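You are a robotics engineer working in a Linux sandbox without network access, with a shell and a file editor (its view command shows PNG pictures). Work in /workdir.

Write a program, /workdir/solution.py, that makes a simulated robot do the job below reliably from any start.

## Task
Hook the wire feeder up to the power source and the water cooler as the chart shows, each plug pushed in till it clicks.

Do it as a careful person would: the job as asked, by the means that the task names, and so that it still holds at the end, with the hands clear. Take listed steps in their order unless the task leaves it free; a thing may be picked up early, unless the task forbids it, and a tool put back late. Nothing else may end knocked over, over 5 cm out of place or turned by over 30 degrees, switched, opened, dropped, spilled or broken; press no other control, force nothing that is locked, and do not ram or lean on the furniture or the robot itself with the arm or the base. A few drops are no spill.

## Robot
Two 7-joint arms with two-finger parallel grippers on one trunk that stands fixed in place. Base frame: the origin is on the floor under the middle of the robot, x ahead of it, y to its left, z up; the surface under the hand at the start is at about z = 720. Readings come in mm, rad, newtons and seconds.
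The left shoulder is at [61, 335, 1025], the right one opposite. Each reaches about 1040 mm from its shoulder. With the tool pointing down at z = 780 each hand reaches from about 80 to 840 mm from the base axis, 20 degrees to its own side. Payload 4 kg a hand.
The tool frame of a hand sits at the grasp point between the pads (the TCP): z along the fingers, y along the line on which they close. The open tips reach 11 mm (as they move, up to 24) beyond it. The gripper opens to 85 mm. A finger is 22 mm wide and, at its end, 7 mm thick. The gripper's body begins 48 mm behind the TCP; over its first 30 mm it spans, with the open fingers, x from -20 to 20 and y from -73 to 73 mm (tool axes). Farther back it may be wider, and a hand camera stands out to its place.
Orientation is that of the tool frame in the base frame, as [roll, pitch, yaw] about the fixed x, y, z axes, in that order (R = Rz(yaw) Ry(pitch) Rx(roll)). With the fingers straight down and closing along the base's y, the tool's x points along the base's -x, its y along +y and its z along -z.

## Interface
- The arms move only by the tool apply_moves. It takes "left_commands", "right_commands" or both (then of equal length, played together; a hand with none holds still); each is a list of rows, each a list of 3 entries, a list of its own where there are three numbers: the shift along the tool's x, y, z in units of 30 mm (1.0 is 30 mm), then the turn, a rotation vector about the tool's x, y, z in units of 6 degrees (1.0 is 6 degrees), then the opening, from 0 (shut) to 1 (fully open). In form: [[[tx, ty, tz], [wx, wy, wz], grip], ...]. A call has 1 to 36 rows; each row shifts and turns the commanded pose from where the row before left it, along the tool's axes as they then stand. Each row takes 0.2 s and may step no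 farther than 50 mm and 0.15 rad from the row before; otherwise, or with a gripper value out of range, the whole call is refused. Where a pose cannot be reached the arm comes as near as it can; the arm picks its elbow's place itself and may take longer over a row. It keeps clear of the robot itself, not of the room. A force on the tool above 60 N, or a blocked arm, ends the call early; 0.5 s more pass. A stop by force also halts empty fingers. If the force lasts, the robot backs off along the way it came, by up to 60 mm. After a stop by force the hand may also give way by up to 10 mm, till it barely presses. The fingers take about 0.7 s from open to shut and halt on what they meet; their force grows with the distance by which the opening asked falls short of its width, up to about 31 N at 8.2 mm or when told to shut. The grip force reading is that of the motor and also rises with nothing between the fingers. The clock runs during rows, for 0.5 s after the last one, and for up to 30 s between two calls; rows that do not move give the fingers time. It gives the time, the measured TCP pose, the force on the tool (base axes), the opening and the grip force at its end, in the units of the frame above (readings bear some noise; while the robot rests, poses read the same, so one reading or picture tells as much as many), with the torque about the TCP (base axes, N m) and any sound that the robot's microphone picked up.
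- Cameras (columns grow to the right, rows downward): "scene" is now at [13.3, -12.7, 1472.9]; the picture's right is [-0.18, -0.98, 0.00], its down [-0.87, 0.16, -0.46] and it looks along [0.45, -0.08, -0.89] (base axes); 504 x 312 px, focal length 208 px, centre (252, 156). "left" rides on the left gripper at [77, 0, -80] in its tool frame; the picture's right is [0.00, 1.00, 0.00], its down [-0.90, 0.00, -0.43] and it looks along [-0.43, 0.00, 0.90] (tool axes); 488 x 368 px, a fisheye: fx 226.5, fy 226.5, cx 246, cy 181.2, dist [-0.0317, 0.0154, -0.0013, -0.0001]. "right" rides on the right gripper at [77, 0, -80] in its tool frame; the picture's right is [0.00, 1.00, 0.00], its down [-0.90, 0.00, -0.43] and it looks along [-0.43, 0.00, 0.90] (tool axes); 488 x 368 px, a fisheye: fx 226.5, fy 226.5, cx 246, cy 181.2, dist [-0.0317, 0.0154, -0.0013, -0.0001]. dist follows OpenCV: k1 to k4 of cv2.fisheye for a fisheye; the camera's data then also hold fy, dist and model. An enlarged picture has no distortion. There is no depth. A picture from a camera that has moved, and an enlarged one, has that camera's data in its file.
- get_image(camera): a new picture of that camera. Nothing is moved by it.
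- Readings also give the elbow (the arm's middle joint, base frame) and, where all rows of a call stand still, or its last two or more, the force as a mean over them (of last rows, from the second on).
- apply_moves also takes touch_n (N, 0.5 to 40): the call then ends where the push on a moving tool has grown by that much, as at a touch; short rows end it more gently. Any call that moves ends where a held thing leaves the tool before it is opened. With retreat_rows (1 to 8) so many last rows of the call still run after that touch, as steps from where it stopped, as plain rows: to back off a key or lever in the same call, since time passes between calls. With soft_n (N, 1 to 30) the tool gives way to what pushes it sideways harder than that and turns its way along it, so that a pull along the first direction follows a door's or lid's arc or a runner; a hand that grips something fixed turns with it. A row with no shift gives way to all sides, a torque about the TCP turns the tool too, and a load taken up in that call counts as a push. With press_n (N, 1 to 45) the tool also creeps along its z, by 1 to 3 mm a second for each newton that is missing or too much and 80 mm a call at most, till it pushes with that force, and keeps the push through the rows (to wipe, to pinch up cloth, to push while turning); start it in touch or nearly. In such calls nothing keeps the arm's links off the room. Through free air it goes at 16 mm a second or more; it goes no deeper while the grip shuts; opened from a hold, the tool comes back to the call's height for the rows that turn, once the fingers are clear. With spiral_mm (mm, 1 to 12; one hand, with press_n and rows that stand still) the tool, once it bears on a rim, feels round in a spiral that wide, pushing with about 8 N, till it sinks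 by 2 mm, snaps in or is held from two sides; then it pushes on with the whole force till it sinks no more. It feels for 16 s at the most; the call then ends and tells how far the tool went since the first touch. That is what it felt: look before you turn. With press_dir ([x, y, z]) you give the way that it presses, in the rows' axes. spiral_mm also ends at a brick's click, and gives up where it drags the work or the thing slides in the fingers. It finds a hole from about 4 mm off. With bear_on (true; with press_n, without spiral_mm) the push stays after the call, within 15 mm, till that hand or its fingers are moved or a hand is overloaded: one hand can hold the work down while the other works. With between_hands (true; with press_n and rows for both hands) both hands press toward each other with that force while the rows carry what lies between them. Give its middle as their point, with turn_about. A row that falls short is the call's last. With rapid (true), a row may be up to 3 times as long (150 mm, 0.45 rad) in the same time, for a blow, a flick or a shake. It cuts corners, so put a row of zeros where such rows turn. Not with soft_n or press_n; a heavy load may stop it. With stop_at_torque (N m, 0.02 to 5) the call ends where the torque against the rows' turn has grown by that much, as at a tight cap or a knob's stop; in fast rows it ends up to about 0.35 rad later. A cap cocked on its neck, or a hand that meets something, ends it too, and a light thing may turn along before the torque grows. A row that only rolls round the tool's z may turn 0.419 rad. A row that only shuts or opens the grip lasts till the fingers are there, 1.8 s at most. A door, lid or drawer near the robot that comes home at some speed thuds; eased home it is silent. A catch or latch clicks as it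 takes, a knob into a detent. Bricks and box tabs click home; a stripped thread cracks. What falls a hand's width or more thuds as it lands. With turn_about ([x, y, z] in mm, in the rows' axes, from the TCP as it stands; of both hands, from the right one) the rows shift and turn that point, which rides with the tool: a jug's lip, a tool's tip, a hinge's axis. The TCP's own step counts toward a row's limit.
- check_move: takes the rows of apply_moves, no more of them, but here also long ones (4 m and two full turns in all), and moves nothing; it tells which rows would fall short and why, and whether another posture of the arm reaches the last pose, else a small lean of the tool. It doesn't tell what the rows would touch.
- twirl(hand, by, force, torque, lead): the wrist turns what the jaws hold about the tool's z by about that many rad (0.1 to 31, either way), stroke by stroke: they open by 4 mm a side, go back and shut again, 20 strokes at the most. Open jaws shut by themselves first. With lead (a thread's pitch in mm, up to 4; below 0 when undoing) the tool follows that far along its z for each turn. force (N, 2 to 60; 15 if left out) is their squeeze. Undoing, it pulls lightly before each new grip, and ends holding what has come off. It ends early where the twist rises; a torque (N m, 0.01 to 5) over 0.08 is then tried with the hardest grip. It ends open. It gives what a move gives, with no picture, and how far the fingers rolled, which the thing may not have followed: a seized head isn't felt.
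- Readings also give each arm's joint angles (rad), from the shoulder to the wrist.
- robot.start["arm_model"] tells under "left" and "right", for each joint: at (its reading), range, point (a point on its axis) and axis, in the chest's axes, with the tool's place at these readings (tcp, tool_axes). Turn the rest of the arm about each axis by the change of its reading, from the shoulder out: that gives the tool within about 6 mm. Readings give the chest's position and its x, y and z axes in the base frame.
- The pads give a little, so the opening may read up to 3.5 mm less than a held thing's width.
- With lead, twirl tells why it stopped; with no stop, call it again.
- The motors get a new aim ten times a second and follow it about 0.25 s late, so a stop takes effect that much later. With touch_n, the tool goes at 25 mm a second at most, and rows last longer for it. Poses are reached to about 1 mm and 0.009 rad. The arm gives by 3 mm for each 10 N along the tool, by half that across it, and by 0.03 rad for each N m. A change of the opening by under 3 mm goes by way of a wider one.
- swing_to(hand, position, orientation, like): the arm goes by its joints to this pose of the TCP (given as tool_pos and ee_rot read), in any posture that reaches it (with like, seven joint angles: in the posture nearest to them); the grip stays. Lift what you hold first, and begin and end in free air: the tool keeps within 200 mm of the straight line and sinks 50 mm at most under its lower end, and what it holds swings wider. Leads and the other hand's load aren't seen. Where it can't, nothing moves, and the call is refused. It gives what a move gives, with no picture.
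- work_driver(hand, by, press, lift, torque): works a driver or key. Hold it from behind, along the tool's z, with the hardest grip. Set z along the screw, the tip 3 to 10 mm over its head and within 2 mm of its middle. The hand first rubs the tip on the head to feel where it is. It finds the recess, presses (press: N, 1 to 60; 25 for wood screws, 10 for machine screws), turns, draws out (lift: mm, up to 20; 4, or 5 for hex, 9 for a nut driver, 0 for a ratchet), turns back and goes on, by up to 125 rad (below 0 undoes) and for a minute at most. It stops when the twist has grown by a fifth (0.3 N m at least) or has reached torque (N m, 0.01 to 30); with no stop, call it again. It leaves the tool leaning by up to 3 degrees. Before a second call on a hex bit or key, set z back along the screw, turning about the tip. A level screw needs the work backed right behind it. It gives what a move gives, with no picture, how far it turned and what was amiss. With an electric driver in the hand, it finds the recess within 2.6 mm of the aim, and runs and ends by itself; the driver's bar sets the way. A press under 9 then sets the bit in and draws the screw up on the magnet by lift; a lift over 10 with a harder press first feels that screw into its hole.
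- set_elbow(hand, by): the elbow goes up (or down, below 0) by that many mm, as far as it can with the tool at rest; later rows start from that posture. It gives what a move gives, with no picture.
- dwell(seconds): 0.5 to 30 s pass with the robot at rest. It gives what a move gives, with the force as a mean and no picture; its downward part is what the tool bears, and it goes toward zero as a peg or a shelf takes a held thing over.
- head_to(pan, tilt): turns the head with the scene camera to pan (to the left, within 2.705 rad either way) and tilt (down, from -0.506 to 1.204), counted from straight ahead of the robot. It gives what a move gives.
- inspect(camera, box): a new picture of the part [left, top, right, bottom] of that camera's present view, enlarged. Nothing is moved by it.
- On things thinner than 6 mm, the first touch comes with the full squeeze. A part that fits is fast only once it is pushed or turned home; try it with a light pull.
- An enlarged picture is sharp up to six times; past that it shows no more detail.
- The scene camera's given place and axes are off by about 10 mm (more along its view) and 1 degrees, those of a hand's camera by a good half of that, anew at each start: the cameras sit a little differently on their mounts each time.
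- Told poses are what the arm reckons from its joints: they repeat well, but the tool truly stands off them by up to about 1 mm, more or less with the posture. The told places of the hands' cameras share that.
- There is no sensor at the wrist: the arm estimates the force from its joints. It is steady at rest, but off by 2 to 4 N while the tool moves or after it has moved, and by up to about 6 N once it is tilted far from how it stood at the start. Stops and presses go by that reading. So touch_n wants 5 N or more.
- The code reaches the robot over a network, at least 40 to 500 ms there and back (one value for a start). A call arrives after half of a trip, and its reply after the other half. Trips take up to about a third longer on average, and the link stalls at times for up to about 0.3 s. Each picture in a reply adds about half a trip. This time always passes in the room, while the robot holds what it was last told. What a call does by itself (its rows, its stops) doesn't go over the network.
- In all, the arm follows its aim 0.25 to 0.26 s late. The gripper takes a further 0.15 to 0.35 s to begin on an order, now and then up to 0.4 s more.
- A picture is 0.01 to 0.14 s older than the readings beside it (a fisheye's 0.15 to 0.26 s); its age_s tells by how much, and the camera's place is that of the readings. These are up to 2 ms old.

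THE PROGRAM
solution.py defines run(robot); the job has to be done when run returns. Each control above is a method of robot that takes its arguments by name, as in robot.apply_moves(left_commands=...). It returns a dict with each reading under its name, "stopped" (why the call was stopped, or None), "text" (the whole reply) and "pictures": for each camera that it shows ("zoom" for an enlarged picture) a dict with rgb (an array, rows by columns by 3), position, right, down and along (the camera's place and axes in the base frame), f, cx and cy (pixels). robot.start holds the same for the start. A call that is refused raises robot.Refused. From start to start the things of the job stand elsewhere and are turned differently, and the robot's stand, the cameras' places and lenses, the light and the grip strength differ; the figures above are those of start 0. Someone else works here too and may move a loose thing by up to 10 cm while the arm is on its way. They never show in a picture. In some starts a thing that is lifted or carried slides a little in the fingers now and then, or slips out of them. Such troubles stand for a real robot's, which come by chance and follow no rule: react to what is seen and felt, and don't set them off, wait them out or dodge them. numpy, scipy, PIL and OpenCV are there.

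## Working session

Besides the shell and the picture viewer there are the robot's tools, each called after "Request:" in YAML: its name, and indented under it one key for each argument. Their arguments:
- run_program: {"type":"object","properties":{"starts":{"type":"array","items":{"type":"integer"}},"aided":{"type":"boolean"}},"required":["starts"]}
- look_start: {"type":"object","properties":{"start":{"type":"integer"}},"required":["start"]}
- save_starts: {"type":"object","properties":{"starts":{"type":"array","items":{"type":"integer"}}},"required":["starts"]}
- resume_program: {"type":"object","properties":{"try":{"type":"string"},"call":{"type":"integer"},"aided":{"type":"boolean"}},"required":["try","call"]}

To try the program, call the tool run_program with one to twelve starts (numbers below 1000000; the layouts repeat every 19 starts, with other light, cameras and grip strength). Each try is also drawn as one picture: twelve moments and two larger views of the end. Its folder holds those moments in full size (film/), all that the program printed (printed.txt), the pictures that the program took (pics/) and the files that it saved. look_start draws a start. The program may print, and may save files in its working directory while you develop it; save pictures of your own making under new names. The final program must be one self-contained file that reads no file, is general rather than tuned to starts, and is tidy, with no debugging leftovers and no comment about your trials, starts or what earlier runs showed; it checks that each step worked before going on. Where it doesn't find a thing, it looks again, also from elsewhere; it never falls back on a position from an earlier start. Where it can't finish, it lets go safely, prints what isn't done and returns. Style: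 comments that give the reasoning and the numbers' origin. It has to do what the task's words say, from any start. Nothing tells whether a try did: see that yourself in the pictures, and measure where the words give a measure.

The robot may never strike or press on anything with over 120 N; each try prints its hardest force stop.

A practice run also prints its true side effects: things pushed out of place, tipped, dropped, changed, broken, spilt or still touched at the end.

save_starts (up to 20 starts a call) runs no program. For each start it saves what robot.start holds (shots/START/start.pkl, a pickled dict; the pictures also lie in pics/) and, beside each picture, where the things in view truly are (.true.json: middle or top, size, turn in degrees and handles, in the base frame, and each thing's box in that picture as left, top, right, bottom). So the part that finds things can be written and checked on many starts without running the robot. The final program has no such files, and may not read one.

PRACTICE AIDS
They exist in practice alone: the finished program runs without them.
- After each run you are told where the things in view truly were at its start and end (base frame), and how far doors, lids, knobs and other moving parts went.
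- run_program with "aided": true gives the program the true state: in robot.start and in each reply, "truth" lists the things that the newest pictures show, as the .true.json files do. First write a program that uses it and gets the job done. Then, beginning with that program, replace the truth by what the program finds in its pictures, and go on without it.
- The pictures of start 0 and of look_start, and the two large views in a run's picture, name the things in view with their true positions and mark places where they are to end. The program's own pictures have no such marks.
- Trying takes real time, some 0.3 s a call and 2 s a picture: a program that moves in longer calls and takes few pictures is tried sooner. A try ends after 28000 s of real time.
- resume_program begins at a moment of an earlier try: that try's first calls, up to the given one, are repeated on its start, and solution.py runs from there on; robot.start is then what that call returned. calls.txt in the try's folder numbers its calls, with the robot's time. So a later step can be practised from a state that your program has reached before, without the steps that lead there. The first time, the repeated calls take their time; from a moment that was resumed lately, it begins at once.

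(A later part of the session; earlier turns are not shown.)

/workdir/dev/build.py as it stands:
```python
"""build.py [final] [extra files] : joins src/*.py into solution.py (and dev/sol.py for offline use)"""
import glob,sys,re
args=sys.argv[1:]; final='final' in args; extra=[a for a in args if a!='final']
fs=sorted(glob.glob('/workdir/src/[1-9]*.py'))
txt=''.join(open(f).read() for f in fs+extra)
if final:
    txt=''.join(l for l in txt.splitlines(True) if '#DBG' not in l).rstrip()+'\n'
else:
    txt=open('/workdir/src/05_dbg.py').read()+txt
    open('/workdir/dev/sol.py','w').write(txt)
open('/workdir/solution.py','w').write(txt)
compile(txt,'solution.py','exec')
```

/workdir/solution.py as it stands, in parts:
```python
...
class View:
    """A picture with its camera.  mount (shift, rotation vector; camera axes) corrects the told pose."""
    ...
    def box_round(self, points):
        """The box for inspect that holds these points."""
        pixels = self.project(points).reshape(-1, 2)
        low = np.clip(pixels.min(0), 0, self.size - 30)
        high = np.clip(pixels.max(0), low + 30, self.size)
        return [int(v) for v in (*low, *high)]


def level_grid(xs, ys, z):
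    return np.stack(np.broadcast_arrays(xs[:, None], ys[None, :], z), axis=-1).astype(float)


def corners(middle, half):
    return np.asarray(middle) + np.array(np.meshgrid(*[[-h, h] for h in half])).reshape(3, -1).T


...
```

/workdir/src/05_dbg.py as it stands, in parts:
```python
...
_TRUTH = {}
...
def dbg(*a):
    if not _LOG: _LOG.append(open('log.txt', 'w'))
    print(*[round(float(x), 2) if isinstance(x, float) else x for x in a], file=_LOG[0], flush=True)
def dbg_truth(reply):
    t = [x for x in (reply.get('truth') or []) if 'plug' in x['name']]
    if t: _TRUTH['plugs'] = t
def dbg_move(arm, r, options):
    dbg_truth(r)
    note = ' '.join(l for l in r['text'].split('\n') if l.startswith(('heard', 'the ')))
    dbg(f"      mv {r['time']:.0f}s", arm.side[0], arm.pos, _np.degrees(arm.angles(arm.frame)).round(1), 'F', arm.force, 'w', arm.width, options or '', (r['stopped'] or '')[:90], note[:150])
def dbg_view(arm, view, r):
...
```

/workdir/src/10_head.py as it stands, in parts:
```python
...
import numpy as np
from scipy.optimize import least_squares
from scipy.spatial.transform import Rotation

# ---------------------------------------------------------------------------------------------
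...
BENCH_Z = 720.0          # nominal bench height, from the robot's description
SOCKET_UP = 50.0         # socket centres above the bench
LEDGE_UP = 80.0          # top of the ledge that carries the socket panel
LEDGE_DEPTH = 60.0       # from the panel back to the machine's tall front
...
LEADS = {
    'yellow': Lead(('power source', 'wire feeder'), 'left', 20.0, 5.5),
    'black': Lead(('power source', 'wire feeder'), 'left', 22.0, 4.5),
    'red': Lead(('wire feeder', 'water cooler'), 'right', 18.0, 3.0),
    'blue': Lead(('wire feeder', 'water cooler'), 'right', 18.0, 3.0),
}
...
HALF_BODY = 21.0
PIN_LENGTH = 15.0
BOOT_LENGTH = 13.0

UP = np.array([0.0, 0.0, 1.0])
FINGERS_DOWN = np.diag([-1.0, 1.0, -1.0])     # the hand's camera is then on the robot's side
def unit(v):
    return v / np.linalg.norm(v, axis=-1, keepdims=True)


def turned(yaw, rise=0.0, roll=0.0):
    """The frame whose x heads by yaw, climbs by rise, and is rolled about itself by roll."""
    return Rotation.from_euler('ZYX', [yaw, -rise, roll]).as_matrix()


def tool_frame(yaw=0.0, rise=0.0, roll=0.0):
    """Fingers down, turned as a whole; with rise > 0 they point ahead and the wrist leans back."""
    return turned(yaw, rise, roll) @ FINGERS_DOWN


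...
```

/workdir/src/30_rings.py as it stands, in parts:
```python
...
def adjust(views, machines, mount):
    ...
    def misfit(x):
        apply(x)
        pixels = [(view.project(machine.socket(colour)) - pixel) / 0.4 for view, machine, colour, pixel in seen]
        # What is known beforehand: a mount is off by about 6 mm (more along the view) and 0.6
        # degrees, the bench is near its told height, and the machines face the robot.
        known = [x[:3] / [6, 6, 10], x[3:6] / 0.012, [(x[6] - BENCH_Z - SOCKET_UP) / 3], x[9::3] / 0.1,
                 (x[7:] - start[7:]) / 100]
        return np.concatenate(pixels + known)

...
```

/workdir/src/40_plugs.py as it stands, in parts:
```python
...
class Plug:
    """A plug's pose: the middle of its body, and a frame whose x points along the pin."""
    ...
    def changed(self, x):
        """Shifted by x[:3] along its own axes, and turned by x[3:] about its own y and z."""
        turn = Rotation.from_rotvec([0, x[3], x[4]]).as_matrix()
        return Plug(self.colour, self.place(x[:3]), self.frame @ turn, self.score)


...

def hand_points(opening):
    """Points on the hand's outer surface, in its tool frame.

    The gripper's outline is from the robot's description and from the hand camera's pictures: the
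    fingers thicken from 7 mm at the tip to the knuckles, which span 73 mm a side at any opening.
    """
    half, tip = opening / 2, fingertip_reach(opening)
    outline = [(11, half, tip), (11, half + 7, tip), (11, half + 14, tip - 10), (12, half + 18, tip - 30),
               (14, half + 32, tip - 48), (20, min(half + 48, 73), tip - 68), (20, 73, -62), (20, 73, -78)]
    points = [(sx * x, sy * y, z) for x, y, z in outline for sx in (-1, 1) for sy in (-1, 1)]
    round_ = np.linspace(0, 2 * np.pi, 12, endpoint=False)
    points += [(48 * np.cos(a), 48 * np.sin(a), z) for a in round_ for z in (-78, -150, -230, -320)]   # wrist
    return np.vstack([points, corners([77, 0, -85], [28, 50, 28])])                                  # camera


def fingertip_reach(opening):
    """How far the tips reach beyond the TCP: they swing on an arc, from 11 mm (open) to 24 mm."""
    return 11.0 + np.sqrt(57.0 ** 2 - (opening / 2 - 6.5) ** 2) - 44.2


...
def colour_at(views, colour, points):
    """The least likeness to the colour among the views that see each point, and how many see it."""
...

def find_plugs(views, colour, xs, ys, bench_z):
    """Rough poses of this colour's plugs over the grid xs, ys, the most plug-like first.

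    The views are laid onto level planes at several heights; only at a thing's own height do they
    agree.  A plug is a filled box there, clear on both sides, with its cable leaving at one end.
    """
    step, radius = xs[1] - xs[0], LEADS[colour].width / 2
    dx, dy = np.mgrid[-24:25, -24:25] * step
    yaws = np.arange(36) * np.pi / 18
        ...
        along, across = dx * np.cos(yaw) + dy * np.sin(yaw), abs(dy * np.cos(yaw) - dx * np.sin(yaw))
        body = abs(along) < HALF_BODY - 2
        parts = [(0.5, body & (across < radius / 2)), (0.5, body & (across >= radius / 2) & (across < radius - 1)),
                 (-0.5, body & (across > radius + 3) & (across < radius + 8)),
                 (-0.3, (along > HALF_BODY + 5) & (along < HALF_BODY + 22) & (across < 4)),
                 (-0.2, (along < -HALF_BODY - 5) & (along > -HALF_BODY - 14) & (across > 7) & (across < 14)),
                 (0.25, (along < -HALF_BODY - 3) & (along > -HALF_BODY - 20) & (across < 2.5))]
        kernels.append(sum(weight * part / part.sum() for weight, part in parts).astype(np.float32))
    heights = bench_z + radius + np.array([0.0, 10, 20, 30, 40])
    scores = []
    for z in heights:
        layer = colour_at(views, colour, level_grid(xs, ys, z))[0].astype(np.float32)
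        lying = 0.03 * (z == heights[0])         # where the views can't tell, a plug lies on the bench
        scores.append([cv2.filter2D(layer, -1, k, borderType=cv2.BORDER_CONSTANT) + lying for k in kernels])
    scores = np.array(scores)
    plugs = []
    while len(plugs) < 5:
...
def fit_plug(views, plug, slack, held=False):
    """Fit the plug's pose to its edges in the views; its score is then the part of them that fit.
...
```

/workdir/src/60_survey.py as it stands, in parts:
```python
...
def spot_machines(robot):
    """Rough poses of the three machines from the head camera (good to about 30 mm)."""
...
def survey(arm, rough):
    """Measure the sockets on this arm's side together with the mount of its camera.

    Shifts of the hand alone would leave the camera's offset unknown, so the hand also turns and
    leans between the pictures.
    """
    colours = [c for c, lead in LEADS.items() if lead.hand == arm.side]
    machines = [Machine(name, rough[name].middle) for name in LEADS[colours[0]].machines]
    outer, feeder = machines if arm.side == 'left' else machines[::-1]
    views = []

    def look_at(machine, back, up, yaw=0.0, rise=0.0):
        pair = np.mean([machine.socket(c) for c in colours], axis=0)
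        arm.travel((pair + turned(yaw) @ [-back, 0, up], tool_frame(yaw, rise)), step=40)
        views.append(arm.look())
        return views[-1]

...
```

```bash
cd /workdir && sed -i "s/^PIN_LENGTH = .*/PIN_LENGTH = 14.0/" src/10_head.py && python3 - <<'EOF'
s=open('src/10_head.py').read()
s=s.replace("BOOT_LENGTH = 13.0\n","BOOT_LENGTH = 14.0\nCABLE_RADIUS = 4.0\n")
s=s.replace("from scipy.optimize import least_squares\n","from scipy.optimize import least_squares\nfrom scipy.spatial import cKDTree\n")
open('src/10_head.py','w').write(s)

s=open('src/30_rings.py').read()
s=s.replace("(x[6] - BENCH_Z - SOCKET_UP) / 3]","(x[6] - BENCH_Z - SOCKET_UP) / 0.5]")
open('src/30_rings.py','w').write(s)

s=open('src/40_plugs.py').read()
old=s[s.index("def hand_points(opening):"):s.index("def fingertip_reach")]
s=s.replace(old,"")
open('src/40_plugs.py','w').write(s)

s=open('src/60_survey.py').read()
s=s.replace("        arm.travel((pair + turned(yaw) @ [-back, 0, up], tool_frame(yaw, rise)), step=40)","        yaw *= arm.outward\n        arm.travel((pair + turned(yaw) @ [-back, 0, up], tool_frame(yaw, rise)), step=40)")
open('src/60_survey.py','w').write(s)
EOF
cat > src/50_arm.py <<'EOF'
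# ---------------------------------------------------------------------------------------------
# The arms
# ---------------------------------------------------------------------------------------------
class Trouble(Exception):
    """A step didn't work; the text says what was seen or felt."""


# Two postures for a hand that points down, elbow up (both arms read alike), each with the yaws that
# it then reaches, counted outward.  In the second the last joint stands near its stop; in the first
# the wrist is flipped over, which brings that joint to the middle of its range.
POSTURES = [([-0.7, 0.5, -1.1, 1.6, 0.5 - np.pi, -1.4, 2.6 - np.pi], (-1.6, 1.9)),
            ([-0.7, 0.5, -1.1, 1.6, 0.5, 1.4, 2.6], (-0.8, 1.9))]


class Arm:
    """One arm with its camera.  Rows are steps from the commanded pose, so that is kept as aim."""

    def __init__(self, robot, side):
        self.robot, self.side = robot, side
        self.outward = 1.0 if side == 'left' else -1.0
        self.colours = [colour for colour, lead in LEADS.items() if lead.hand == side]
        self.yaw_range = POSTURES[-1][1]
        self.mount = np.zeros(6)
        self.machines = {}               # as measured by this arm, in whose reckoning they are used
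        self.heard_click = False
        self.read(robot.start)
        self.aim_here()
        self.grip = min(self.width / 85.0, 1.0)
        self.lens = robot.start['pictures'][side]
        self.lens_tool = self.pos, self.frame

    def read(self, reply):
        if self.side + '_tool_pos' in reply:
            self.pos = np.array(reply[self.side + '_tool_pos'], float)
            self.frame = Rotation.from_euler('xyz', reply[self.side + '_ee_rot']).as_matrix()
            self.force = np.array(reply[self.side + '_force'], float)
            self.width = reply[self.side + '_gripper_width']
        for line in reply['text'].splitlines():
            self.heard_click |= line.startswith('heard') and ('snap' in line or 'click' in line)
        return reply

    def aim_here(self):
        self.aim_pos, self.aim_frame = self.pos, self.frame

    @staticmethod
    def angles(frame):
        """Inverse of tool_frame."""
        return Rotation.from_matrix(frame @ FINGERS_DOWN).as_euler('ZYX') * [1, -1, 1]

    def rows_through(self, poses, step):
        """Rows from the aim through the poses, and the pose after each row."""
        rows, path = [], []
        pos, frame = self.aim_pos, self.aim_frame
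        for goal_pos, goal_frame in poses:
            first_pos, first, last = pos, self.angles(frame), self.angles(goal_frame)
            # Turns keep pace with shifts and stay under the 0.15 rad that a row may take.
            count = int(np.ceil(max(np.linalg.norm(goal_pos - pos) / step,
                                    np.abs(last - first).sum() / min(0.13, 0.02 + step / 200), 1e-6)))
            for k in np.arange(1, count + 1) / count:
                next_pos = first_pos + k * (goal_pos - first_pos)
                next_frame = tool_frame(*(first + k * (last - first)))
                turn = Rotation.from_matrix(frame.T @ next_frame).as_rotvec()
                rows.append([(frame.T @ (next_pos - pos) / 30).tolist(), (turn / np.radians(6)).tolist(), self.grip])
                pos, frame = next_pos, next_frame
                path.append((pos, frame))
        return rows, path

    def play(self, rows, **options):
        reply = self.read(self.robot.apply_moves(**{self.side + '_commands': rows}, **options))
        dbg_move(self, reply, options)  #DBG
        return reply

    def move(self, *poses, step=30.0, **options):
        """Go through (place, frame) poses in straight lines, step mm to a row; gives why it stopped, if so."""
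        rows, path = self.rows_through([(np.asarray(p, float), f) for p, f in poses], step)
        for k in range(0, len(rows), 36):
            stopped = self.play(rows[k:k + 36], **options)['stopped']
            self.aim_pos, self.aim_frame = path[:k + 36][-1]
            # After a stop, or a pose out of reach, the robot counts on from where the tool is.
            if stopped or np.linalg.norm(self.pos - self.aim_pos) > 12 or self.twist_from(self.aim_frame) > 0.12:
                self.aim_here()
                return stopped or 'it fell short'
        return None

    def twist_from(self, frame):
        return Rotation.from_matrix(self.frame.T @ frame).magnitude()

    def travel(self, *poses, step=30.0, **options):
        """A move through free air, which has to arrive."""
        for _ in range(2):
            stopped = self.move(*poses, step=step, **options)
            if stopped:
                raise Trouble(f'the {self.side} hand was stopped on its way: {stopped}')
            if np.linalg.norm(self.pos - poses[-1][0]) < 2.0 and self.twist_from(poses[-1][1]) < 0.02:
                return                           # twice what poses are reached to
            self.aim_here()
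            poses = poses[-1:]

    def press(self, direction, force, **options):
        """Stand and push along a direction for 2.4 s."""
        self.play([[[0, 0, 0], [0, 0, 0], self.grip]] * 12, press_n=force,
                  press_dir=(self.aim_frame.T @ direction).tolist(), **options)
        self.aim_here()

    def set_opening(self, width):
        self.grip = float(np.clip(width / 85.0, 0, 1))
        self.play([[[0, 0, 0], [0, 0, 0], self.grip]])

    def look(self, around=None):
        """A picture from the hand: the whole view, or an enlarged one that holds the given points."""
        if around is None:
            reply = self.robot.get_image(camera=self.side)
        else:
            pos, frame = self.lens_tool
            as_at_start = (np.asarray(around) - self.pos) @ self.frame @ frame.T + pos
            box = View(self.lens, self.mount).box_round(as_at_start)
            reply = self.robot.inspect(camera=self.side, box=box)
        self.read(reply)
        view = View(reply['pictures'][self.side if around is None else 'zoom'], self.mount)
        view.tool_pos, view.tool_frame, view.opening = self.pos, self.frame, self.width
        dbg_view(self, view, reply)  #DBG
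        return view

    def raised(self, height):
        """The present pose, lifted to at least this height above the bench."""
        return np.array([*self.aim_pos[:2], max(self.aim_pos[2], BENCH_Z + height)]), self.aim_frame

    def take_posture(self):
        """Swing into the best posture that the robot finds a way to, high up and back from the machines."""
        self.move(([380, 350 * self.outward, BENCH_Z + 360], tool_frame()))
        orientation = Rotation.from_matrix(tool_frame()).as_euler('xyz').tolist()
        for like, yaw_range in POSTURES:
            for x, y, up in [(380, 400, 360), (380, 280, 360), (300, 330, 300), (400, 330, 440)]:
                try:
                    reply = self.robot.swing_to(hand=self.side, position=[x, y * self.outward, BENCH_Z + up],
                                                orientation=orientation, like=like)
                except self.robot.Refused:
                    dbg('swing refused', self.side, x, y, up)  #DBG
                    continue
                self.read(reply)
                self.aim_here()
                dbg('swung', self.side, np.array(reply[self.side + '_joint angles']), reply['time'], reply['stopped'])  #DBG
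                if np.all(abs(np.array(reply[self.side + '_joint angles'][4:]) - like[4:]) < 1.3):
                    self.yaw_range = yaw_range
                    return

    def park(self):
        """Up, then back to its own side: out of the head camera's view and of the other arm's way."""
        self.travel(self.raised(180), ([380, 430 * self.outward, BENCH_Z + 270], tool_frame()), step=40)


EOF
cat > src/70_plan.py <<'EOF'
# ---------------------------------------------------------------------------------------------
# Room for the hand
# ---------------------------------------------------------------------------------------------
Grasp = namedtuple('Grasp', 'pos frame opening cost')


def hand_points(opening):
    """Points on the hand's outer surface, in its tool frame.

    The outline is from the robot's description and from the hand camera's pictures: the fingers
    thicken from 7 mm at the tip to the knuckles, which span 73 mm a side at any opening.
    """
    half, back = opening / 2, np.arange(0, 101, 4.0)
    knots = [0, 10, 30, 48, 68, 85]
    wide = np.interp(back, knots, [11, 11, 12, 14, 20, 20])
    outer = np.interp(back, knots, [half + 7, half + 14, half + 18, half + 32, min(half + 48, 73), 73])
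    z = fingertip_reach(opening) - back
    fingers = [np.c_[wide * a, side * (half + b * (outer - half)), z]
               for side in (-1, 1) for a in (-1, -0.35, 0.35, 1) for b in (0, 0.5, 1)]
    round_ = np.linspace(0, 2 * np.pi, 12, endpoint=False)
    wrist = [(48 * np.cos(a), 48 * np.sin(a), z) for a in round_ for z in (-78, -150, -230, -320)]
    return np.vstack([*fingers, wrist, corners([77, 0, -85], [28, 50, 28])])       # the last is the camera


def room_to_machines(points, machines):
    """The least distance to the machines, each taken as an endless wall with a ledge."""
    room = np.inf
    for machine in machines.values():
        x, _, z = ((points - machine.middle) @ machine.frame).T
        room = min(room, np.minimum(np.maximum(-x, z + SOCKET_UP - LEDGE_UP), LEDGE_DEPTH - x).min())
    return room


def balls(plug):
    """The plug and the stiff start of its cable as a row of balls (x, y, z, radius)."""
    along = np.arange(-HALF_BODY - BOOT_LENGTH - 20, HALF_BODY + PIN_LENGTH, 4.0)
    radius = np.where(abs(along) < HALF_BODY - 4, plug.radius, CABLE_RADIUS + 1.5)
    return np.c_[plug.middle + np.outer(along, plug.axis), radius]


def room_to_balls(points, things):
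    if not len(things):
        return np.inf
    things = np.vstack(things)
    return np.min(cKDTree(points).query(things[:, :3])[0] - things[:, 3])


def seated_plug(machine, colour):
    """A plug that is home: its body bears on the panel."""
    return Plug(colour, machine.socket(colour) - machine.frame[:, 0] * HALF_BODY, machine.frame)


def plan_grasps(arm, middle, yaw, rise, radius, fixed, loose):
    """The ways to grip a round thing across its axis, the best first.

    The hand must clear the machines and the fixed things, and should clear the loose ones.  Its
    camera stays on the cable's side and its wrist never leans toward the pin, since the plug could
    not be brought to its socket otherwise.
    """
    if not arm.yaw_range[0] <= yaw * arm.outward <= arm.yaw_range[1]:
        return []
    grasps, axis = [], turned(yaw, rise)[:, 0]
    for gap in (8.0, 4.0):                       # between each pad and the thing, on the way down
        shut, opened = hand_points(2 * radius), hand_points(2 * (radius + gap))
        for lean in (0.1, 0.28, 0.45):
            for roll in (0.0, 0.25, -0.25):
                frame = tool_frame(yaw, max(rise, 0) + lean, roll)
                for along in (0.0, -7.0, 6.0):
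                    # The axis crosses the pads 8 mm from their ends, or lower where the bench is in the way.
                    pos = middle + along * axis - frame[:, 2] * (fingertip_reach(2 * radius) - 8)
                    lowest = pos[2] + (shut @ frame.T)[:, 2].min()
                    pos = pos - frame[:, 2] * max(0.0, BENCH_Z + min(2.5, radius / 3) - lowest) / -frame[2, 2]
                    points = pos + opened @ frame.T
                    room = min(room_to_machines(points, arm.machines), room_to_balls(points, fixed))
                    if room > 3:
                        cost = (max(0, 8 - room) + 2 * max(0, 2 - room_to_balls(points, loose)) + 8 * (lean - 0.1) +
                                10 * abs(roll) + abs(along) / 5 + (8 - gap) / 3)
                        grasps.append(Grasp(pos, frame, 2 * (radius + gap), cost))
    return sorted(grasps, key=lambda grasp: grasp.cost)


# ---------------------------------------------------------------------------------------------
# What lies on the bench
# ---------------------------------------------------------------------------------------------
LOOSE_SLACK = [10, 10, 10, 0.3, 0.3]

# Pairs of places for the hand, as (back from the panel, outward from the feeder's middle, up from
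# the sockets).  The first pair sees the whole of this arm's half; the others see it from elsewhere.
LOOKOUTS = [((110, 270, 170), (110, 90, 170)), ((60, 380, 150), (150, 170, 190)), ((150, 0, 150), (70, 200, 130))]


class Bench:
    """The plugs and cables on one arm's half of the bench, from two pictures."""

    def __init__(self, arm, lookouts, clicked):
        self.arm, self.feeder = arm, arm.machines['wire feeder']
        self.views = []
        places = [self.feeder.middle + [-back, out * arm.outward, up] for back, out, up in lookouts]
        for place in sorted(places, key=lambda place: np.linalg.norm(place - arm.pos)):
            above = arm.raised(130)
            arm.travel(above, (place, tool_frame()), step=40)
            self.views.append(arm.look())
        self.seated = {(name, colour): seated_plug(arm.machines[name], colour)
                       for name, colour in clicked if name in arm.machines}
        self.loose, self.half_in, self.cables = [], {}, {}
        for colour in LEADS:
            self.search(colour)

    def search(self, colour):
        # The bench is about 290 mm deep in front of the panels.  The other arm's leads only matter
        # near the feeder, where they may be in the way.
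        xs = self.feeder.middle[0] + np.arange(-285, 5, 2.5)
        ys = np.sort(self.feeder.middle[1] + self.arm.outward *
                     np.arange(-150, 540 if colour in self.arm.colours else 180, 2.5))
        plugs = []
        for guess in find_plugs(self.views, colour, xs, ys):
            plug = fit_plug(self.views, guess, LOOSE_SLACK)
            dbg('   found', colour, guess.score, plug.score, plug.middle, np.degrees([plug.yaw, plug.rise]), dbg_err(plug))  #DBG
            if guess.score + plug.score > 1.45 and all(np.linalg.norm(plug.middle - p.middle) > 15 for p in plugs):
                plugs.append(plug)
        open_ends = 2 - sum(c == colour for _, c in self.seated)
        for plug in plugs:
            socket = self.socket_of(plug)
            if socket not in self.seated and open_ends > 0:
                open_ends -= 1
                if socket:
                    self.half_in[socket] = plug
                else:
                    self.loose.append(plug)
        grid = level_grid(xs, ys, BENCH_Z + CABLE_RADIUS)
        likeness = colour_at(self.views, colour, grid)[0].astype(np.float32)
        # A cable's middle line is a ridge of the blurred map.
        near, wide = cv2.GaussianBlur(likeness, (0, 0), 0.8), cv2.GaussianBlur(likeness, (0, 0), 3.0)
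        points = grid[(near > 0.55) & (near - wide > 0.25)]
        for plug in plugs:
            local = (points - plug.middle) @ plug.frame
            points = points[(abs(local[:, 0]) > HALF_BODY + BOOT_LENGTH) | (abs(local[:, 1]) > plug.radius + 8)]
        self.cables[colour] = points

    def socket_of(self, plug):
        """The socket whose mouth holds this plug's pin, if any."""
        for name, machine in self.arm.machines.items():
            if plug.colour in machine.offsets:
                tip = (plug.tip - machine.socket(plug.colour)) @ machine.frame
                if tip[0] > -8 and np.hypot(*tip[1:]) < 12:
                    return name, plug.colour
        return None

    def fixed_things(self, but=None):
        return [balls(plug) for plug in [*self.seated.values(), *self.half_in.values()] if plug is not but]

    def loose_things(self, but=None):
        return [balls(plug) for plug in self.loose if plug is not but] + \
               [np.c_[points, np.full(len(points), CABLE_RADIUS - 1)] for points in self.cables.values() if len(points)]

    def grasps(self, plug, seen_as=None, also_fixed=()):
        pose = seen_as or plug
        return plan_grasps(self.arm, pose.middle, pose.yaw, pose.rise, pose.radius,
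                           self.fixed_things(plug) + list(also_fixed), self.loose_things(plug))

    def machine_for(self, plug):
        """Of a lead's two loose ends the left one, looking along the pins, goes to the left machine."""
        names = [name for name in LEADS[plug.colour].machines
                 if (name, plug.colour) not in self.seated and (name, plug.colour) not in self.half_in]
        partner = [p for p in self.loose if p.colour == plug.colour and p is not plug]
        if len(names) == 2 and partner:
            heading = plug.axis + partner[0].axis + [0.5, 0, 0]      # ahead, where the pins disagree
            names = names[:1] if np.cross(heading, plug.middle - partner[0].middle)[2] > 0 else names[1:]
        return min((self.arm.machines[name] for name in names),
                   key=lambda machine: np.linalg.norm(machine.socket(plug.colour) - plug.middle))

    def would_cover(self, plug):
        """The loose plugs that could no longer be gripped well once this one is in its socket."""
        extra = [balls(seated_plug(self.machine_for(plug), plug.colour))]
        covered = []
        for other in self.loose:
            if other is not plug and np.linalg.norm(other.middle - extra[0][:, :3].mean(0)) < 130:
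                before, after = self.grasps(other), self.grasps(other, also_fixed=extra)
                if before and (not after or after[0].cost > before[0].cost + 6):
                    covered.append(other)
        return covered


EOF
cat > src/80_act.py <<'EOF'
# ---------------------------------------------------------------------------------------------
# Handling a plug
# ---------------------------------------------------------------------------------------------
class Hold:
    """A plug in the fingers, kept in the tool's frame."""

    def __init__(self, arm, plug):
        self.arm, self.colour = arm, plug.colour
        # Shutting the fingers has centred it and laid two of its flats on the pads.
        self.middle = (plug.middle - arm.pos) @ arm.frame * [1, 0, 1]
        axis = unit(plug.axis @ arm.frame * [1, 0, 1])
        self.frame = np.c_[axis, [0, 1, 0], np.cross(axis, [0, 1, 0])]

    @property
    def plug(self):
        return Plug(self.colour, self.arm.pos + self.arm.frame @ self.middle, self.arm.frame @ self.frame)

    def tool_pose(self, middle, frame):
        """The tool's pose that puts the plug there."""
        tool = frame @ self.frame.T
        return middle - tool @ self.middle, tool

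    def measure(self):
        """See how it really sits; gives how far its tip is from where it was thought to be."""
        before = self.plug
        view = self.arm.look(before.place(corners([0, 0, 0], [48, 24, 14])))
        best = fit_plug([view], before, [4, 1.5, 2, 0.08, 0.015], held=True)
        if best.score < 0.7:                     # it has slid or swung: try from other guesses
            guesses = [before.changed(np.array([along, 0, up, pitch, 0]))
                       for along in (0, -8, 8) for up in (0, -5) for pitch in (0, -0.25, 0.25)]
            best = max([best] + [fit_plug([view], guess, [8, 1.5, 5, 0.25, 0.015], held=True) for guess in guesses],
                       key=lambda plug: plug.score)
        dbg('   held', self.colour, best.score, (best.middle - before.middle) @ before.frame, np.degrees(best.rise - before.rise), dbg_err(best))  #DBG
        if best.score < 0.5:
            raise Trouble(f"the {self.colour} plug couldn't be made out in the fingers")
        self.middle, self.frame = (best.middle - self.arm.pos) @ self.arm.frame, self.arm.frame.T @ best.frame
        return np.linalg.norm(best.tip - before.tip)


def hover_over(arm, grasp):
    """80 mm above a grasp the tips clear the ledge's plugs, and the camera looks past them."""
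    arm.grip = grasp.opening / 85.0
    arm.travel(arm.raised(110), (grasp.pos + 80 * UP, grasp.frame), step=35)


def close_on(arm, grasp, width, opening=0.0):
    """Go down over a thing, feeling for what may be in the way, and shut the fingers on it."""
    arm.grip = grasp.opening / 85.0
    arm.travel((np.array([*grasp.pos[:2], arm.aim_pos[2]]), grasp.frame), (grasp.pos + 35 * UP, grasp.frame), step=12)
    arm.move((grasp.pos + 8 * UP, grasp.frame), (grasp.pos, grasp.frame), step=3, touch_n=8)
    if arm.pos[2] > grasp.pos[2] + 3:
        raise Trouble(f'the fingers met something {arm.pos[2] - grasp.pos[2]:.0f} mm above the grip')
    arm.set_opening(opening)
    if not width - 3.5 < arm.width < width + 2.5:          # the pads give; a corner stands 2 mm proud
        raise Trouble(f'the fingers shut to {arm.width:.0f} mm instead of {width:.0f}')


def take(bench, plug, choice):
    """Grip the plug, after a closer look: somebody may have moved it since the bench was searched."""
    arm = bench.arm
    grasps = bench.grasps(plug)
    if not grasps:
        raise Trouble(f"there's no room to grip the {plug.colour} plug")
    hover_over(arm, grasps[0])
    close = arm.look(corners(plug.middle, [50, 50, 20]))
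    seen = fit_plug(bench.views + [close], plug, LOOSE_SLACK)
    # The close picture alone decides where it is; the others only add its height and slope.
    lying = abs(seen.middle[2] - BENCH_Z - seen.radius) < 2.5 and abs(seen.rise) < 0.12
    if lying:
        seen = Plug(seen.colour, [*seen.middle[:2], BENCH_Z + seen.radius + 0.3], turned(seen.yaw))
    seen = fit_plug([close], seen, [6, 6, 0.2, 0.01, 0.2])
    dbg('   close', plug.colour, seen.score, seen.middle, np.degrees([seen.yaw, seen.rise]), dbg_err(seen))  #DBG
    grasps = bench.grasps(plug, seen)
    if seen.score < 0.5 or not grasps:
        raise Trouble(f'the {plug.colour} plug is no longer where it was seen')
    grasp = grasps[min(choice, len(grasps) - 1)]
    dbg('   grasp', grasp.pos, np.degrees(arm.angles(grasp.frame)), grasp.opening, grasp.cost, len(grasps))  #DBG
    close_on(arm, grasp, 2 * plug.radius)
    return Hold(arm, seen)


def before_socket(hold, machine, distance):
    """The tool's pose with the plug in line with its socket and the pin's tip this far from the panel."""
    middle = machine.socket(hold.colour) - machine.frame[:, 0] * (distance + HALF_BODY + PIN_LENGTH)
    return hold.tool_pose(middle, machine.frame)


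def carry(bench, hold, machine):
    """Lift the plug and bring it before its socket: low, unless it has to pass over other plugs."""
    arm, plug, socket = hold.arm, hold.plug, machine.socket(hold.colour)
    low, high = sorted([plug.middle[1], socket[1]])
    passes = any(low - 45 < other.middle[1] < high + 45 for other in [*bench.seated.values(), *bench.half_in.values()])
    height = socket[2] + (32 if passes else 0)
    goal, frame = before_socket(hold, machine, 24)
    # It comes back from the panel before it turns, as the pin would swing into it.
    back = np.array([min(0.0, socket[0] - 60 - plug.middle[0]), 0, 0])
    lifted = arm.aim_pos + back + (height - plug.middle[2]) * UP
    # A lead weighs little, so 12 N means that it is caught on something.
    arm.travel((arm.aim_pos + back + 12 * UP, arm.aim_frame), (lifted, arm.aim_frame),
               (goal + (height - socket[2]) * UP, frame), (goal, frame), step=10, touch_n=12)


def line_up(hold, machine):
    """Set the plug in line with the socket, till two measurements in a row agree on how it sits."""
    arm = hold.arm
    for _ in range(4):
        change = hold.measure()
        pos, frame = before_socket(hold, machine, -PIN_LENGTH)
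        if room_to_machines(pos + hand_points(arm.width + 10) @ frame.T, arm.machines) < 1 or hold.middle[2] > 25:
            raise Trouble(f'the {hold.colour} plug sits too badly in the fingers')
        arm.aim_here()
        if change < 2.0:
            arm.travel(before_socket(hold, machine, 5), step=6)
            return
        arm.travel(before_socket(hold, machine, 24), step=6)
    raise Trouble(f'the {hold.colour} plug keeps sliding in the fingers')


def depth_in(hold, machine):
    return (hold.plug.tip - machine.socket(hold.colour)) @ machine.frame[:, 0]


def push_home(hold, machine):
    """The catch takes about 12 N; from about 28 N on the plug slides in the fingers."""
    for force in (18, 23):
        if hold.arm.heard_click and depth_in(hold, machine) > PIN_LENGTH - 2.5:
            break
        hold.arm.press(machine.frame[:, 0], force)


def insert(hold, machine):
    """Feel the pin into the socket, and push it till it clicks."""
    arm = hold.arm
    for _ in range(3):
        line_up(hold, machine)
        arm.heard_click = False
        arm.move(before_socket(hold, machine, -8), step=1.5, touch_n=7)
        dbg('   depth', depth_in(hold, machine))  #DBG
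        if depth_in(hold, machine) < 4:          # on the rim
            arm.press(machine.frame[:, 0], 18, spiral_mm=5)
        if depth_in(hold, machine) > 4:
            push_home(hold, machine)
        dbg('   depth', depth_in(hold, machine), arm.heard_click)  #DBG
        if arm.heard_click:
            return
        arm.travel((arm.pos - machine.frame[:, 0] * (depth_in(hold, machine) + 24), arm.frame), step=5)
    raise Trouble(f"the {hold.colour} plug didn't click in at the {machine.name}")


def let_go(arm):
    """Open just enough to free what is held, and go straight up."""
    if arm.grip * 85 < arm.width - 2:
        arm.set_opening(arm.width + 9)
    arm.aim_here()
    arm.move(arm.raised(130), step=12)


def put_down(arm):
    """After trouble: lay what is still held on the open bench, and let go."""
    if arm.grip * 85 < arm.width - 2 and arm.pos[2] > BENCH_Z + 45:
        feeder = arm.machines['wire feeder']
        clear = np.array([min(arm.pos[0], feeder.middle[0] - 110), *arm.pos[1:]])
        arm.aim_here()
        if not arm.move((clear, arm.frame), step=5, touch_n=10):
            arm.move(([*clear[:2], BENCH_Z + 29], arm.frame), step=4, touch_n=6)
    let_go(arm)


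def gap_at(arm, machine, colour):
    """How far the plug's body stands off the panel, seen from above; None if no plug is there."""
    home = seated_plug(machine, colour)
    arm.travel(arm.raised(130), (home.place([-5, 0, 80]), tool_frame(machine.yaw)))
    view = arm.look(corners(home.middle - 12 * home.axis, [42, 35, 15]))
    best = max((fit_plug([view], home.changed(np.array([-out, 0, 0, 0, 0])), [6, 2, 0.2, 0.005, 0.03]) for out in (0, 8)),
               key=lambda plug: plug.score)
    gap = (home.middle - best.middle) @ home.axis
    dbg('   gap', machine.name, colour, gap, best.score, dbg_err(best))  #DBG
    return gap if best.score > 0.45 else None


def pull_clear(bench, plug):
    """Draw a plug that can't be gripped into the open by its cable; it trails, and so also turns
    to point at the machines."""
    arm, points = bench.arm, bench.cables[plug.colour]
    boot = plug.place([-HALF_BODY - BOOT_LENGTH, 0, 0])
    others = [balls(p) for p in bench.loose] + \
             [np.c_[p, np.full(len(p), CABLE_RADIUS)] for c, p in bench.cables.items() if c != plug.colour and len(p)]
    options = []
    for point in points[np.argsort(np.linalg.norm(points - boot, axis=1))][:160:8]:
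        near = points[np.linalg.norm(points - point, axis=1) < 13]
        if len(near) >= 8:
            direction = np.linalg.svd(near - near.mean(0))[2][0]
            grasps = plan_grasps(arm, near.mean(0), np.arctan(direction[1] / (direction[0] + 1e-9)), 0.0,
                                 CABLE_RADIUS, bench.fixed_things(), others)
            options += [(grasp.cost + np.linalg.norm(point - boot) / 8, grasp) for grasp in grasps[:1]]
    if not options:
        raise Trouble(f'neither the {plug.colour} plug nor its cable can be gripped')
    grasp = min(options, key=lambda option: option[0])[1]
    dbg('   cable grasp', grasp.pos, np.degrees(arm.angles(grasp.frame)), grasp.opening, grasp.cost)  #DBG
    hover_over(arm, grasp)
    close_on(arm, grasp, 2 * CABLE_RADIUS, opening=3.0)
    # No farther than keeps it on the bench, and more gently than would pull its other end out.
    back = np.clip(grasp.pos[0] - (bench.feeder.middle[0] - 250), 0, 80)
    yaw, rise, roll = arm.angles(grasp.frame)
    arm.move((grasp.pos + [0, 0, 4], grasp.frame), (grasp.pos + [-back, 0, 4], tool_frame(yaw / 2, rise, roll)),
             step=4, touch_n=6)
    let_go(arm)


EOF
cat > src/90_job.py <<'EOF'
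# ---------------------------------------------------------------------------------------------
# The job
# ---------------------------------------------------------------------------------------------
GAP_LIMIT = 2.0          # the catch acts in the last 4 mm, and the gap is measured to about 1 mm


class Job:
    def __init__(self, robot):
        self.robot = robot
        self.arms = [Arm(robot, 'left'), Arm(robot, 'right')]
        self.sockets = [(name, colour) for colour, lead in LEADS.items() for name in lead.machines]
        self.clicked = set()
        self.setbacks = dict.fromkeys(LEADS, 0)

    def open_sockets(self, arm):
        return [s for s in self.sockets if s[1] in arm.colours and s not in self.clicked]

    def connect(self, bench, plug, machine, socket_holds_it=False):
        arm = bench.arm
        dbg('connect', plug.colour, machine.name, socket_holds_it)  #DBG
        hold = take(bench, plug, self.setbacks[plug.colour] % 3)
        if socket_holds_it:
            arm.heard_click = False
            push_home(hold, machine)
        else:
            carry(bench, hold, machine)
            insert(hold, machine)
        let_go(arm)
        gap = gap_at(arm, machine, plug.colour)
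        if gap is None or gap > GAP_LIMIT:
            raise Trouble(f"the {plug.colour} plug isn't seen home in the {machine.name}")
        self.clicked.add((machine.name, plug.colour))

    def step(self, arm, lookouts, patient):
        """Search the bench and do the best next thing; False if that has to wait for the other arm."""
        bench = Bench(arm, lookouts, self.clicked)
        own = [plug for plug in bench.loose if plug.colour in arm.colours]
        half_in = [(name, plug) for (name, colour), plug in bench.half_in.items() if colour in arm.colours]
        if not own and not half_in:
            raise Trouble(f'no loose plug is seen on the {arm.side}')
        stuck = [plug for plug in own if not bench.grasps(plug)]

        def order(plug):
            # A plug is taken before another covers it, a lead that is begun is finished, the short
            # leads go in before the long ones round them, and the feeder's end goes first, as the
            # other end then swings outward, away from its neighbours.
            return (len(bench.would_cover(plug)), not any(colour == plug.colour for _, colour in self.clicked),
                    arm.colours.index(plug.colour), bench.machine_for(plug) is not bench.feeder)

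        plug = half_in[0][1] if half_in else stuck[0] if stuck else min(own, key=order)
        try:
            if half_in:
                self.connect(bench, plug, arm.machines[half_in[0][0]], socket_holds_it=True)
            elif stuck or self.setbacks[plug.colour] % 4 == 3:
                dbg('pull', plug.colour)  #DBG
                pull_clear(bench, plug)
                self.setbacks[plug.colour] += not stuck
            elif patient and any(other.colour not in arm.colours for other in bench.would_cover(plug)):
                dbg('yield', plug.colour)  #DBG
                return False
            else:
                self.connect(bench, plug, bench.machine_for(plug))
        except Trouble:
            self.setbacks[plug.colour] += 1
            raise
        return True

    def work(self, arm, patient):
        """Fill this arm's sockets; after a setback it searches from other places."""
        lookout = 0
        for _ in range(10):
            if not self.open_sockets(arm):
                break
            try:
                if not self.step(arm, LOOKOUTS[lookout % len(LOOKOUTS)], patient):
                    break
                lookout = 0
            except Trouble as trouble:
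                print(f'Trying again: {trouble}.')
                dbg('TROUBLE', trouble)  #DBG
                put_down(arm)
                lookout += 1

    def check(self, arm):
        """Look at this arm's plugs once more, as the work since may have pulled on their leads."""
        for name, colour in sorted((s for s in self.clicked if s[1] in arm.colours),
                                   key=lambda s: arm.outward * arm.machines[s[0]].socket(s[1])[1]):
            gap = gap_at(arm, arm.machines[name], colour)
            if gap is None or gap > GAP_LIMIT:
                self.clicked.remove((name, colour))

    def do(self):
        for arm in self.arms:
            arm.take_posture()
            arm.park()
        rough = spot_machines(self.robot)
        for round_ in range(5):
            for arm in self.arms:
                if self.open_sockets(arm):
                    if not arm.machines:
                        survey(arm, rough)
                    self.work(arm, patient=round_ == 0)
                    arm.park()
            if len(self.clicked) == len(self.sockets):
                for arm in self.arms[::-1]:
                    self.check(arm)
                    arm.park()
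                if len(self.clicked) == len(self.sockets):
                    return


def run(robot):
    job = Job(robot)
    job.do()
    missing = [f'{colour} at the {name}' for name, colour in job.sockets if (name, colour) not in job.clicked]
    print('Not plugged in: ' + ', '.join(missing) + '.' if missing else 'All eight plugs are clicked in.')
EOF
python3 - <<'EOF'
s=open('/workdir/src/40_plugs.py').read()
s=s.replace("def find_plugs(views, colour, xs, ys, bench_z):","def find_plugs(views, colour, xs, ys):").replace("heights = bench_z + radius","heights = BENCH_Z + radius")
open('/workdir/src/40_plugs.py','w').write(s)
s=open('/workdir/src/60_survey.py').read()
s=s.replace("    colours = [c for c, lead in LEADS.items() if lead.hand == arm.side]\n","    colours = arm.colours\n")
open('/workdir/src/60_survey.py','w').write(s)
s=open('/workdir/src/05_dbg.py').read()
s+='''def dbg_err(p):
    T = [t for t in _TRUTH.get('plugs', []) if t['name'].startswith(p.colour)]
    if not T: return ''
    t = min(T, key=lambda t: _np.linalg.norm(t['centre'] - p.middle))
    return 'ERR ' + str(_np.r_[(p.middle - t['centre']) @ p.frame, (_np.degrees(p.yaw) - t['yaw'] - 90 + 180) % 360 - 180, _np.degrees(p.rise) - t['tilt'] + 90].round(1))
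'''
s=s.replace("t = [x for x in (reply.get('truth') or []) if 'plug' in x['name']]\n    if t: _TRUTH['plugs'] = t","t = [x for x in (reply.get('truth') or []) if 'plug' in x['name']]\n    if t: _TRUTH['plugs'] = t")
open('/workdir/src/05_dbg.py','w').write(s)
EOF
python3 dev/build.py && python3 -m pyflakes solution.py 2>/dev/null | head
```

```text
(no output)
```

Request:
run_program:
  starts: [16]
  aided: true

```text
start 16: the program ran to its end; ended at 766 s after 434 calls; force stops 0; side effects: none; picture: runs/010_start16/film.png
truly, at the start (base frame, mm): black power lead middle [346.0, 155.0, 725.0]; black power lead plug middle [512.0, 266.0, 731.0], turned -106.0 degrees; black power lead plug middle [429.0, -27.0, 731.0], turned -106.0 degrees; yellow control lead middle [396.0, 123.0, 724.0]; yellow control lead plug middle [489.0, 188.0, 730.0], turned -98.0 degrees; yellow control lead plug middle [466.0, 34.0, 730.0], turned -98.0 degrees; blue hose middle [292.0, -274.0, 724.0]; blue hose plug middle [451.0, -395.0, 729.0], turned -78.0 degrees; blue hose plug middle [386.0, -97.0, 729.0], turned -78.0 degrees; red hose middle [335.0, -232.0, 725.0]; red hose plug middle [417.0, -309.0, 729.0], turned -90.0 degrees; red hose plug middle [416.0, -154.0, 729.0], turned -90.0 degrees; hook-up chart middle [730.0, -40.0, 960.0], turned -87.0 degrees
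truly, at the end (base frame, mm): black power lead middle [365.0, 160.0, 736.0]; black power lead plug middle [544.0, 295.0, 769.0], turned -90.0 degrees; black power lead plug middle [429.0, -27.0, 731.0], turned -107.0 degrees; yellow control lead middle [461.0, 137.0, 767.0]; yellow control lead plug middle [544.0, 215.0, 771.0], turned -90.0 degrees; yellow control lead plug middle [544.0, 60.0, 770.0], turned -90.0 degrees; blue hose middle [418.0, -232.0, 744.0]; blue hose plug middle [544.0, -385.0, 770.0], turned -90.0 degrees; blue hose plug middle [544.0, -80.0, 770.0], turned -90.0 degrees; red hose middle [462.0, -227.0, 765.0]; red hose plug middle [545.0, -305.0, 770.0], turned -90.0 degrees; red hose plug middle [545.0, -150.0, 770.0], turned -90.0 degrees
Trying again: no loose plug is seen on the left.
Trying again: no loose plug is seen on the left.
Trying again: no loose plug is seen on the left.
Trying again: no loose plug is seen on the left.
Trying again: no loose plug is seen on the left.
Trying again: no loose plug is seen on the left.
Trying again: no loose plug is seen on the left.
Trying again: no loose plug is seen on the left.
Trying again: no loose plug is seen on the left.
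Trying again: no loose plug is seen on the left.
Trying again: no loose plug is seen on the left.
Trying again: no loose plug is seen on the left.
Trying again: no loose plug is seen on the left.
Trying again: no loose plug is seen on the left.
Trying again: no loose plug is seen on the left.
Trying again: no loose plug is seen on the left.
Trying again: no loose plug is seen on the left.
Trying again: no loose plug is seen on the left.
Trying again: no loose plug is seen on the left.
Trying again: no loose plug is seen on the left.
Trying again: no loose plug is seen on the left.
Trying again: no loose plug is seen on the left.
Trying again: no loose plug is seen on the left.
Trying again: no loose plug is seen on the left.
Trying again: no loose plug is seen on the left.
Trying again: no loose plug is seen on the left.
Trying again: no loose plug is seen on the left.
Trying again: no loose plug is seen on the left.
Trying again: no loose plug is seen on the left.
Trying again: no loose plug is seen on the left.
Trying again: no loose plug is seen on the left.
Trying again: no loose plug is seen on the left.
Trying again: no loose plug is seen on the left.
Trying again: no loose plug is seen on the left.
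Trying again: no loose plug is seen on the left.
Trying again: no loose plug is seen on the left.
Trying again: no loose plug is seen on the left.
Trying again: no loose plug is seen on the left.
Trying again: no loose plug is seen on the left.
Trying again: no loose plug is seen on the left.
Trying again: no loose plug is seen on the left.
Trying again: no loose plug is seen on the left.
Trying again: no loose plug is seen on the left.
Trying again: no loose plug is seen on the left.
Trying again: no loose plug is seen on the left.
Trying again: no loose plug is seen on the left.
Trying again: no loose plug is seen on the left.
Not plugged in: black at the wire feeder.
```

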